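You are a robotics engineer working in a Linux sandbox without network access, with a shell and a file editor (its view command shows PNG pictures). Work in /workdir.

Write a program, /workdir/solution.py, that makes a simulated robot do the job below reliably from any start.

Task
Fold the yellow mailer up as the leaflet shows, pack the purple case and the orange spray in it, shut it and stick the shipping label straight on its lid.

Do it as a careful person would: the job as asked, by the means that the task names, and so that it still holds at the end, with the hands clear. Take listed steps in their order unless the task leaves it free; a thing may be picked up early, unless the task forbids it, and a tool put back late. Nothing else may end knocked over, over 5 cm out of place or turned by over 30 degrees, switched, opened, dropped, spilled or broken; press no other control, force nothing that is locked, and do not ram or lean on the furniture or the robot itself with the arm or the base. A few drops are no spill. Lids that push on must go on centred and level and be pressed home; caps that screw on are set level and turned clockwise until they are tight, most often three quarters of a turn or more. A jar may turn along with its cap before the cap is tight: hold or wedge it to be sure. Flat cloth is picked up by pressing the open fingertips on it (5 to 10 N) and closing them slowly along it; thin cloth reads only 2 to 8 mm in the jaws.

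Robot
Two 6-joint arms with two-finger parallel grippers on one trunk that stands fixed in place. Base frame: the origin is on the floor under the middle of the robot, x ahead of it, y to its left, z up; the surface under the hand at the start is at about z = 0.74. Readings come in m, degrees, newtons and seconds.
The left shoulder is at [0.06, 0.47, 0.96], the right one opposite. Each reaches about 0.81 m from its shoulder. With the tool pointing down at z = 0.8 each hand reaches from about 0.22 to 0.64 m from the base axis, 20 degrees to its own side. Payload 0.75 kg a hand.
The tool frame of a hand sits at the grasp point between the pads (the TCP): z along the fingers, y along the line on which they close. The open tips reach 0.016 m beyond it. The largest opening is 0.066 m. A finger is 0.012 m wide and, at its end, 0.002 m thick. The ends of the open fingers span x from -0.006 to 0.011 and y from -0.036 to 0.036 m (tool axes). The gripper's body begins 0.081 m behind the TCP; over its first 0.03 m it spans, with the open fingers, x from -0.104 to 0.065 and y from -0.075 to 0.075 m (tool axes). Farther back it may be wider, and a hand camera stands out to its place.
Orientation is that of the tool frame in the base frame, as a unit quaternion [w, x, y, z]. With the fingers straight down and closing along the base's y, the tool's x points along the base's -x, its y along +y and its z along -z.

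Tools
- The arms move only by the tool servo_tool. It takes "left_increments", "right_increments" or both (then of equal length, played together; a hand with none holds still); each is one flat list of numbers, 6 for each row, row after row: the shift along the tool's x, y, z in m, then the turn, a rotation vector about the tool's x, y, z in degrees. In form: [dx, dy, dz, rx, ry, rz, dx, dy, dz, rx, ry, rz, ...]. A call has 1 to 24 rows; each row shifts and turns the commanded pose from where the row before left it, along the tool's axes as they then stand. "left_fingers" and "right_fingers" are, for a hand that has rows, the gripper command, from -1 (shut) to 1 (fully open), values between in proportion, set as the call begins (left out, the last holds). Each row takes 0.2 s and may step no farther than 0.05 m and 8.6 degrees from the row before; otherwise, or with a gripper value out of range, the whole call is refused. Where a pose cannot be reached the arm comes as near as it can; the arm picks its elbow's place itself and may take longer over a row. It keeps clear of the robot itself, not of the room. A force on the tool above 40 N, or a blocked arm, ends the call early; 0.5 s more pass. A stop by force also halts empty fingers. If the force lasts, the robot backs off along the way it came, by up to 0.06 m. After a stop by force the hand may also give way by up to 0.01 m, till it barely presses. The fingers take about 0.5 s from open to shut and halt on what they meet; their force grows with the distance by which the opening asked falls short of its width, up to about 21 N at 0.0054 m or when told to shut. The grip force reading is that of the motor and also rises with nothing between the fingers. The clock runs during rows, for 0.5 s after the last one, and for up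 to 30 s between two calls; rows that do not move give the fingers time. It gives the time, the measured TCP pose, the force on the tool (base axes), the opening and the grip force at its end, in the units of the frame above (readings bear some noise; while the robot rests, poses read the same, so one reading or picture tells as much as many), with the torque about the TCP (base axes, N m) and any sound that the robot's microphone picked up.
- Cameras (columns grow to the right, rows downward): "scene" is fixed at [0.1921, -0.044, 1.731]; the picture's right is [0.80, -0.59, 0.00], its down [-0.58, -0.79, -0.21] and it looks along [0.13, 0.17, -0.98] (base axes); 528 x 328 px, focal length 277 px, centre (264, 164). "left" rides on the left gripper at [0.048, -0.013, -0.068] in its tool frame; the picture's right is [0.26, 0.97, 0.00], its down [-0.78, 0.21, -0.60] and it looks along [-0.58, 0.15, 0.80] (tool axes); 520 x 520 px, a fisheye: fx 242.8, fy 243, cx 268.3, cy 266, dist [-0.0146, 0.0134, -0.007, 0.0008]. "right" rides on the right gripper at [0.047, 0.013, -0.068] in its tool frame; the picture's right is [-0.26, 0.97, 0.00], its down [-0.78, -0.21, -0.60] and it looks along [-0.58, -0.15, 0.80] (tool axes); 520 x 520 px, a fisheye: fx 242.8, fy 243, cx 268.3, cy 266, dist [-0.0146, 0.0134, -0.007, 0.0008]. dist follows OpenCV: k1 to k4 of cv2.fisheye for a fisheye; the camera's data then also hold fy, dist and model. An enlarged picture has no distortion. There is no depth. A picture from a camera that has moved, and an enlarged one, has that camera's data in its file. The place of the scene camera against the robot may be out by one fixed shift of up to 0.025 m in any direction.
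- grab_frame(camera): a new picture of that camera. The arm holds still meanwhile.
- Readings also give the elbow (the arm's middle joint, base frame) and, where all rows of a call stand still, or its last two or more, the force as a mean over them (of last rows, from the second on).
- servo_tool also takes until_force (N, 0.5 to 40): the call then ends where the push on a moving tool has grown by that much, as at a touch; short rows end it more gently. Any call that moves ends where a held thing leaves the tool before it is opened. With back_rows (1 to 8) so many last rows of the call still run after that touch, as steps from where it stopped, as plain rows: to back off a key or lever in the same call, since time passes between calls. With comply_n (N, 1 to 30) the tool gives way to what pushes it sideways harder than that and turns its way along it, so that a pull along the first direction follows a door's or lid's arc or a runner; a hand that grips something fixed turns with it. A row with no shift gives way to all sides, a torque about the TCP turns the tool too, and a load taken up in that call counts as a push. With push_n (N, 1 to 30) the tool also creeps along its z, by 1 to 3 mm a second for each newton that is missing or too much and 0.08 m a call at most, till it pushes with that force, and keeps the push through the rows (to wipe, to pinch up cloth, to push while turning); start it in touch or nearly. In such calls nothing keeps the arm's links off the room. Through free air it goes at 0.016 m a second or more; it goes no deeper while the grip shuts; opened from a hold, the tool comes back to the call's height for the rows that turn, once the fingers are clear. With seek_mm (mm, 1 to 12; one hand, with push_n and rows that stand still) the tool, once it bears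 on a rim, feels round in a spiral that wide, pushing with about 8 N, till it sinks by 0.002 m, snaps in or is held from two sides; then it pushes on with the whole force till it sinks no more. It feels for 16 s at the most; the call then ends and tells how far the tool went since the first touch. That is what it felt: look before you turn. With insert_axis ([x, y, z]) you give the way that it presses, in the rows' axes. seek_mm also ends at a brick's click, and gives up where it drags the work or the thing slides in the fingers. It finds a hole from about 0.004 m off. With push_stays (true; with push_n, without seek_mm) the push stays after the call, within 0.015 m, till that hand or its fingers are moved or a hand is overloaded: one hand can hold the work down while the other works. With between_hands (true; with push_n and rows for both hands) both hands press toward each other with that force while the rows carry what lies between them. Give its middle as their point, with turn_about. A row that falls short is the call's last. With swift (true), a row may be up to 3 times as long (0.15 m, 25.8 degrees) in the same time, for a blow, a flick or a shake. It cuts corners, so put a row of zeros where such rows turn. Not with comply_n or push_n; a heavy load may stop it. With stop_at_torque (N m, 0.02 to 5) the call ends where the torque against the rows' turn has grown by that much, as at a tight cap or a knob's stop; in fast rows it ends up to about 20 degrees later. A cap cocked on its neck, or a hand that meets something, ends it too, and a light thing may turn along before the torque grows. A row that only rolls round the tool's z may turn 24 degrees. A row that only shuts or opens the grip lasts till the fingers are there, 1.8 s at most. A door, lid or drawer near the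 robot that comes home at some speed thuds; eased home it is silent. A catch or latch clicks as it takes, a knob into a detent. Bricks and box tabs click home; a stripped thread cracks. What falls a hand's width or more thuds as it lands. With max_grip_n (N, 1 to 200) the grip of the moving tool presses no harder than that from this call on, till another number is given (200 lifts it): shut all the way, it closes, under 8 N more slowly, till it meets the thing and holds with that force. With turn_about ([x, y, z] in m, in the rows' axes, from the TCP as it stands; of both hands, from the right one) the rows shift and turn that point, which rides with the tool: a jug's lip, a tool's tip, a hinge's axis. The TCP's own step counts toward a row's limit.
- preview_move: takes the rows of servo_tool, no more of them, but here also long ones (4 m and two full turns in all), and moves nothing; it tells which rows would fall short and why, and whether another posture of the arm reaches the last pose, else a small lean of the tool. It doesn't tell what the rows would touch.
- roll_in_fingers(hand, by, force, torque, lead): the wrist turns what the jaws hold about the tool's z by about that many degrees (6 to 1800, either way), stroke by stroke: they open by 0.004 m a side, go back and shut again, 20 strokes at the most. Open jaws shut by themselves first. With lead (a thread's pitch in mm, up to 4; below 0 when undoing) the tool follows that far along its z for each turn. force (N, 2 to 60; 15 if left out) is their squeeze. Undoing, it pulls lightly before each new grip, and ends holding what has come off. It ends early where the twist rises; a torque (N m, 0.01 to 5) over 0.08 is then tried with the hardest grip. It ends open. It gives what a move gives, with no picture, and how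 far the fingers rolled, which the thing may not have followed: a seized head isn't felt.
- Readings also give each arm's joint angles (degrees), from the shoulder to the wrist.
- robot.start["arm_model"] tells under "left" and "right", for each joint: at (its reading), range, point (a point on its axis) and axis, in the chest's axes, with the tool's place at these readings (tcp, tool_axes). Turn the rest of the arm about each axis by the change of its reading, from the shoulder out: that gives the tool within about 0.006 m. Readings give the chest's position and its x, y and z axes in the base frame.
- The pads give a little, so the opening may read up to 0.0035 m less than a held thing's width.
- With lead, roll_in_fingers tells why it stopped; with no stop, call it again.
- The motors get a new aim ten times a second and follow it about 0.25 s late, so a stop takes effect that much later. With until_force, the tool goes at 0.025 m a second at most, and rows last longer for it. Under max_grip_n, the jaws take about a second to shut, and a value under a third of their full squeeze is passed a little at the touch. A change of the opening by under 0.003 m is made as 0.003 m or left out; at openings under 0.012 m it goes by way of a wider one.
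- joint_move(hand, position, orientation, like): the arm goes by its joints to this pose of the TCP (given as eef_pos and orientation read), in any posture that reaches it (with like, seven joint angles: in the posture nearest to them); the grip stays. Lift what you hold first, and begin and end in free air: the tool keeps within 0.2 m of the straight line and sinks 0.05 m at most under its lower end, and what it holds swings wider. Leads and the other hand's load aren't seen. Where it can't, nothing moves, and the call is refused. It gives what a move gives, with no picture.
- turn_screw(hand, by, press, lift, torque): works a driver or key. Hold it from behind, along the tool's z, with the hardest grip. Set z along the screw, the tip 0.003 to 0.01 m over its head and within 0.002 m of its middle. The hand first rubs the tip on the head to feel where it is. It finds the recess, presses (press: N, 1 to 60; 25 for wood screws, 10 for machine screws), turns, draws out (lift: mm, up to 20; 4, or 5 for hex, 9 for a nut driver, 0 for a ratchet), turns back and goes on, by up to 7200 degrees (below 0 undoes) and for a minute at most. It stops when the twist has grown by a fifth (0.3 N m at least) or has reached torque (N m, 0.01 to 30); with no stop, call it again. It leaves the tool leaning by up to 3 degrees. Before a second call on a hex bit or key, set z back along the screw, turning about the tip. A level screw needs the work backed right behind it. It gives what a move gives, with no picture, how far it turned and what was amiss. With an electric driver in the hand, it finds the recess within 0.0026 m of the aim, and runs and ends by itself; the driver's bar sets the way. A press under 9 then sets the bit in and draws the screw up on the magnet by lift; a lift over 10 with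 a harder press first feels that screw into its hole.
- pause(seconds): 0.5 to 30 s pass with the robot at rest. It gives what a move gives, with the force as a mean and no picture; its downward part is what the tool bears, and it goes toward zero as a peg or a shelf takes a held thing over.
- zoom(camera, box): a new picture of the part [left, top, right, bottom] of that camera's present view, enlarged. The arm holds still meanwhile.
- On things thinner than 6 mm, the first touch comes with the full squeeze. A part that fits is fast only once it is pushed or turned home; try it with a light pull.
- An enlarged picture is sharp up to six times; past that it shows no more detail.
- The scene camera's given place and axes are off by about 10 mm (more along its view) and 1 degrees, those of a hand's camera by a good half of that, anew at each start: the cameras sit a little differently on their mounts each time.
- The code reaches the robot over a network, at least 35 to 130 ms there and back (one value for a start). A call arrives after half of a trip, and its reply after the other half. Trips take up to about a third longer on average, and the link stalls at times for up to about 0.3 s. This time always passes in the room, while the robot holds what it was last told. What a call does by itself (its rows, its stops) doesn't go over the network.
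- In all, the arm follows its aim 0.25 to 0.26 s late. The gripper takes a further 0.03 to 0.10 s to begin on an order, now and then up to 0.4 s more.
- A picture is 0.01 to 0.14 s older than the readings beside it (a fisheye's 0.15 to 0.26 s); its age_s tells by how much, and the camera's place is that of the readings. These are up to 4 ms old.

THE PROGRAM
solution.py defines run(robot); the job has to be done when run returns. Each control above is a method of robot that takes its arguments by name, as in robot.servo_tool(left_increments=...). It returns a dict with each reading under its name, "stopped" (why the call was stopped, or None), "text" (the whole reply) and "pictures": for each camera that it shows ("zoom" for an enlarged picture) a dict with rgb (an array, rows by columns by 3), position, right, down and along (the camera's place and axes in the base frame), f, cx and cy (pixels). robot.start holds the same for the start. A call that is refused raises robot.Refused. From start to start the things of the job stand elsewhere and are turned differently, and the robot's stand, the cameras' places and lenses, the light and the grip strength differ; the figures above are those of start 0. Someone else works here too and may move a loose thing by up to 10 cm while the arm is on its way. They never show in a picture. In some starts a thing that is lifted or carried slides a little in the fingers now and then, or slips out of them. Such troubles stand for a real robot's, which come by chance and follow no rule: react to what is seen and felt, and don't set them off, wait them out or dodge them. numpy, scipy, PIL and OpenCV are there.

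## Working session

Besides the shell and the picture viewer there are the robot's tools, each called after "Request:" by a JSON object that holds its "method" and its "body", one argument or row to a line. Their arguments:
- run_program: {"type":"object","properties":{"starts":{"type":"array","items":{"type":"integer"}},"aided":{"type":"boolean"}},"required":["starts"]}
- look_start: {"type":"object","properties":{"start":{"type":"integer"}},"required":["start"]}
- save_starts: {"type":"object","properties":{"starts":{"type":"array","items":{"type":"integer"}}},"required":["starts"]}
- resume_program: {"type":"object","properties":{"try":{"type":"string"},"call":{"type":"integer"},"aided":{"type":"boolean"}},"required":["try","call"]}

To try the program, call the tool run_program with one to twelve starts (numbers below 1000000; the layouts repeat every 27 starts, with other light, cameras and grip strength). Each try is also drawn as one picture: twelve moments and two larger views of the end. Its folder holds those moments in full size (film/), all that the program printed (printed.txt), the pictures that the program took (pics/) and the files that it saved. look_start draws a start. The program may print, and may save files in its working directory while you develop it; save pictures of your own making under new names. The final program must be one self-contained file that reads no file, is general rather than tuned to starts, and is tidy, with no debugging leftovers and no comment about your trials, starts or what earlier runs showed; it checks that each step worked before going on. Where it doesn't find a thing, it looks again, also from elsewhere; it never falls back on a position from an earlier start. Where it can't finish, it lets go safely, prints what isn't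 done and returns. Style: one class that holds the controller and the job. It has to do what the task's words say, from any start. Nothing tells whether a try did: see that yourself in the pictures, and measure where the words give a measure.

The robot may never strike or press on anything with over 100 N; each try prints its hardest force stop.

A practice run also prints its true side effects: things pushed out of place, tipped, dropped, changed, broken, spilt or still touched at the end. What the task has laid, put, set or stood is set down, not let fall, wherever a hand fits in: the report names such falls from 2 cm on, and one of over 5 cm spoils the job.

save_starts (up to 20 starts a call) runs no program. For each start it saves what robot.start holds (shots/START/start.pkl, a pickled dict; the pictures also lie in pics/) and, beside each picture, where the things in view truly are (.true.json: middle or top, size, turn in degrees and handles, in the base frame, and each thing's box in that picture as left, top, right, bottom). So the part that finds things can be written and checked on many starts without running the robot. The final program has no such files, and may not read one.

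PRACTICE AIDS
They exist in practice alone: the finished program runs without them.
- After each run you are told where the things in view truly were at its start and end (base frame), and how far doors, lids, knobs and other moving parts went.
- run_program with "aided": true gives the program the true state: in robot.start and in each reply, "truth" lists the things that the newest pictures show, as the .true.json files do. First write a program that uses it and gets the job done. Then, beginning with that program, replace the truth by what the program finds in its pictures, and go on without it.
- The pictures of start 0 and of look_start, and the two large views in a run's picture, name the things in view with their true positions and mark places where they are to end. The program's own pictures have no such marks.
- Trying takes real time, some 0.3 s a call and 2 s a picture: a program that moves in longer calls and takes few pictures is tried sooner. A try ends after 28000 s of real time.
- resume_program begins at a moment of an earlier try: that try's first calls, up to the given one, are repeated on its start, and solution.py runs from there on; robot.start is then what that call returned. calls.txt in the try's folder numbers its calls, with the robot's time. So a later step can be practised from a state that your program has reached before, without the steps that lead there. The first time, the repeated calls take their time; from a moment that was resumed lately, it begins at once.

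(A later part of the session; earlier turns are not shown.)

View /workdir/mont.png

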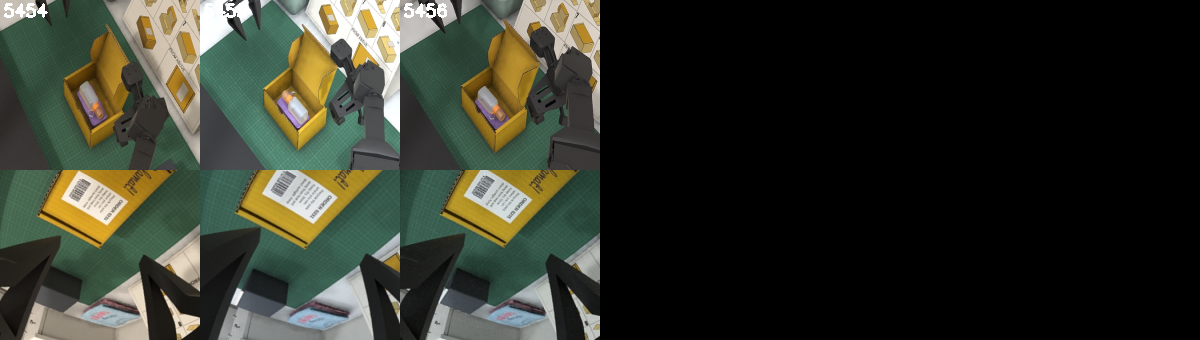

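```bash
cd /workdir && python3 - <<'E'
import glob,os,re,cv2,numpy as np
rows=[]
for s in (5430,5432,5438,5455,5456):
    d=glob.glob(f'/workdir/runs/11[789]_start{s}')[0]
    F=sorted(glob.glob(d+'/pics/*.png'),key=lambda f:int(os.path.basename(f).split('_')[0]))
    t=''.join(os.path.basename(f).split('_')[1][0] for f in F).replace('zlr','|||')
    m=[m for m in re.finditer(r'l{2,}',t)][3]
    fs=F[m.start():m.end()]
    print(s,[os.path.basename(f) for f in fs])
    ims=[cv2.resize(cv2.imread(f)[40:440,60:460],(215,215),interpolation=cv2.INTER_AREA) for f in fs]
    for im,f in zip(ims,fs): cv2.putText(im,f"{s} {os.path.basename(f)[:3]}",(3,16),0,.5,(255,255,255),2)
    while len(ims)<6: ims.append(0*ims[0])
    rows.append(np.hstack(ims))
cv2.imwrite('tmp/extra.png',np.vstack(rows))
E
```

```text
5430 ['425_left.png', '428_left.png', '431_left.png', '442_left.png', '449_left.png']
5432 ['421_left.png', '424_left.png', '434_left.png', '437_left.png', '447_left.png', '454_left.png']
5438 ['425_left.png', '428_left.png', '431_left.png', '434_left.png', '444_left.png', '451_left.png']
5455 ['419_left.png', '422_left.png', '425_left.png', '428_left.png', '437_left.png', '445_left.png']
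5456 ['420_left.png', '423_left.png', '426_left.png', '437_left.png', '444_left.png']
```

View /workdir/tmp/extra.png

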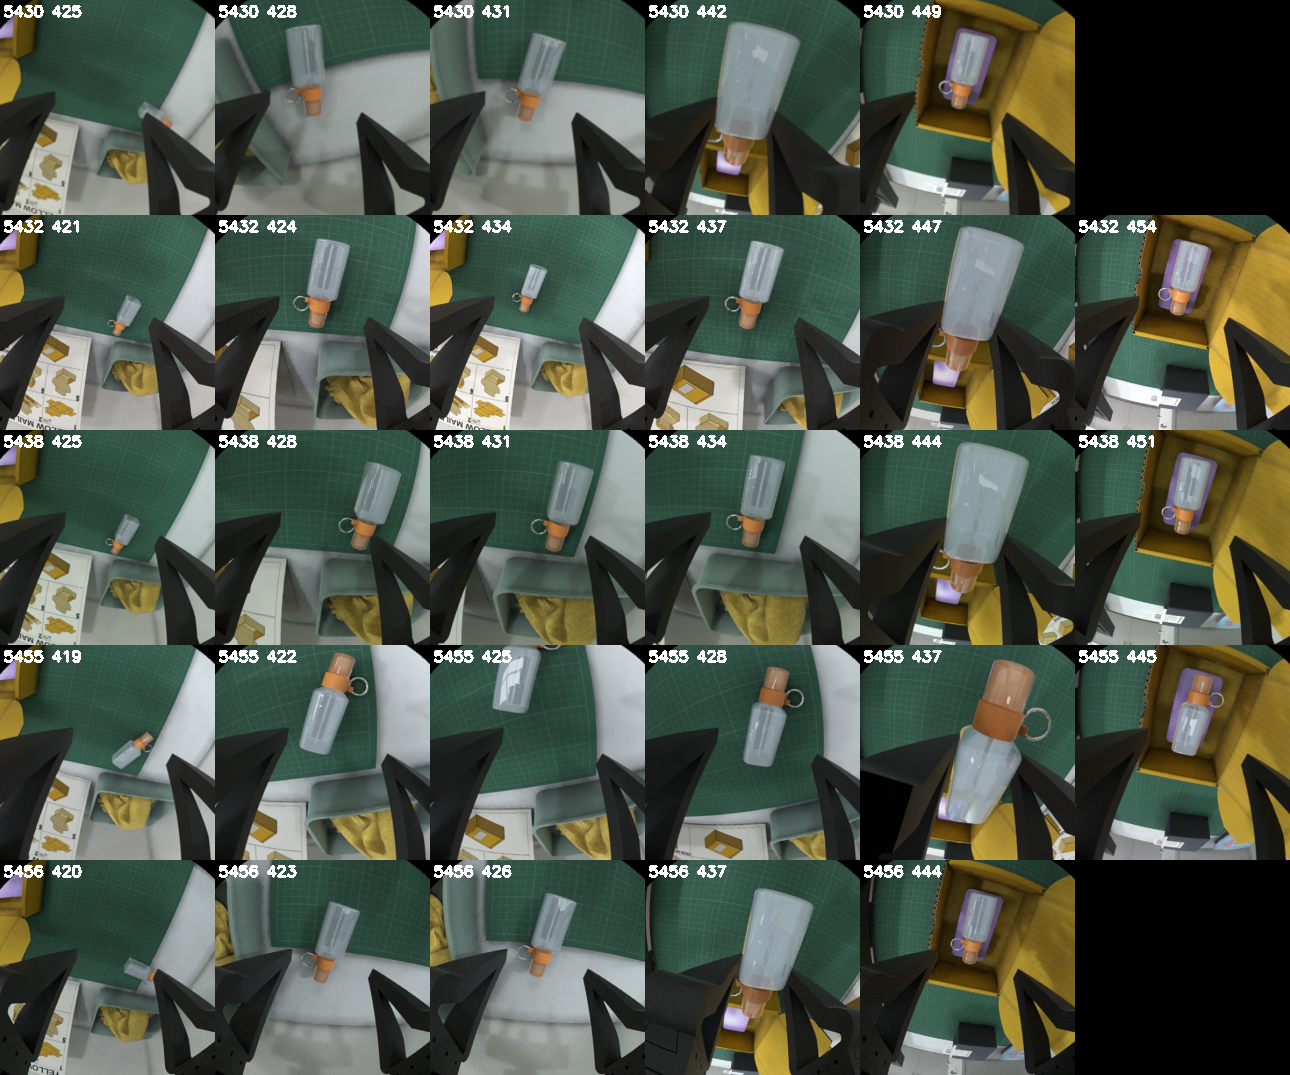

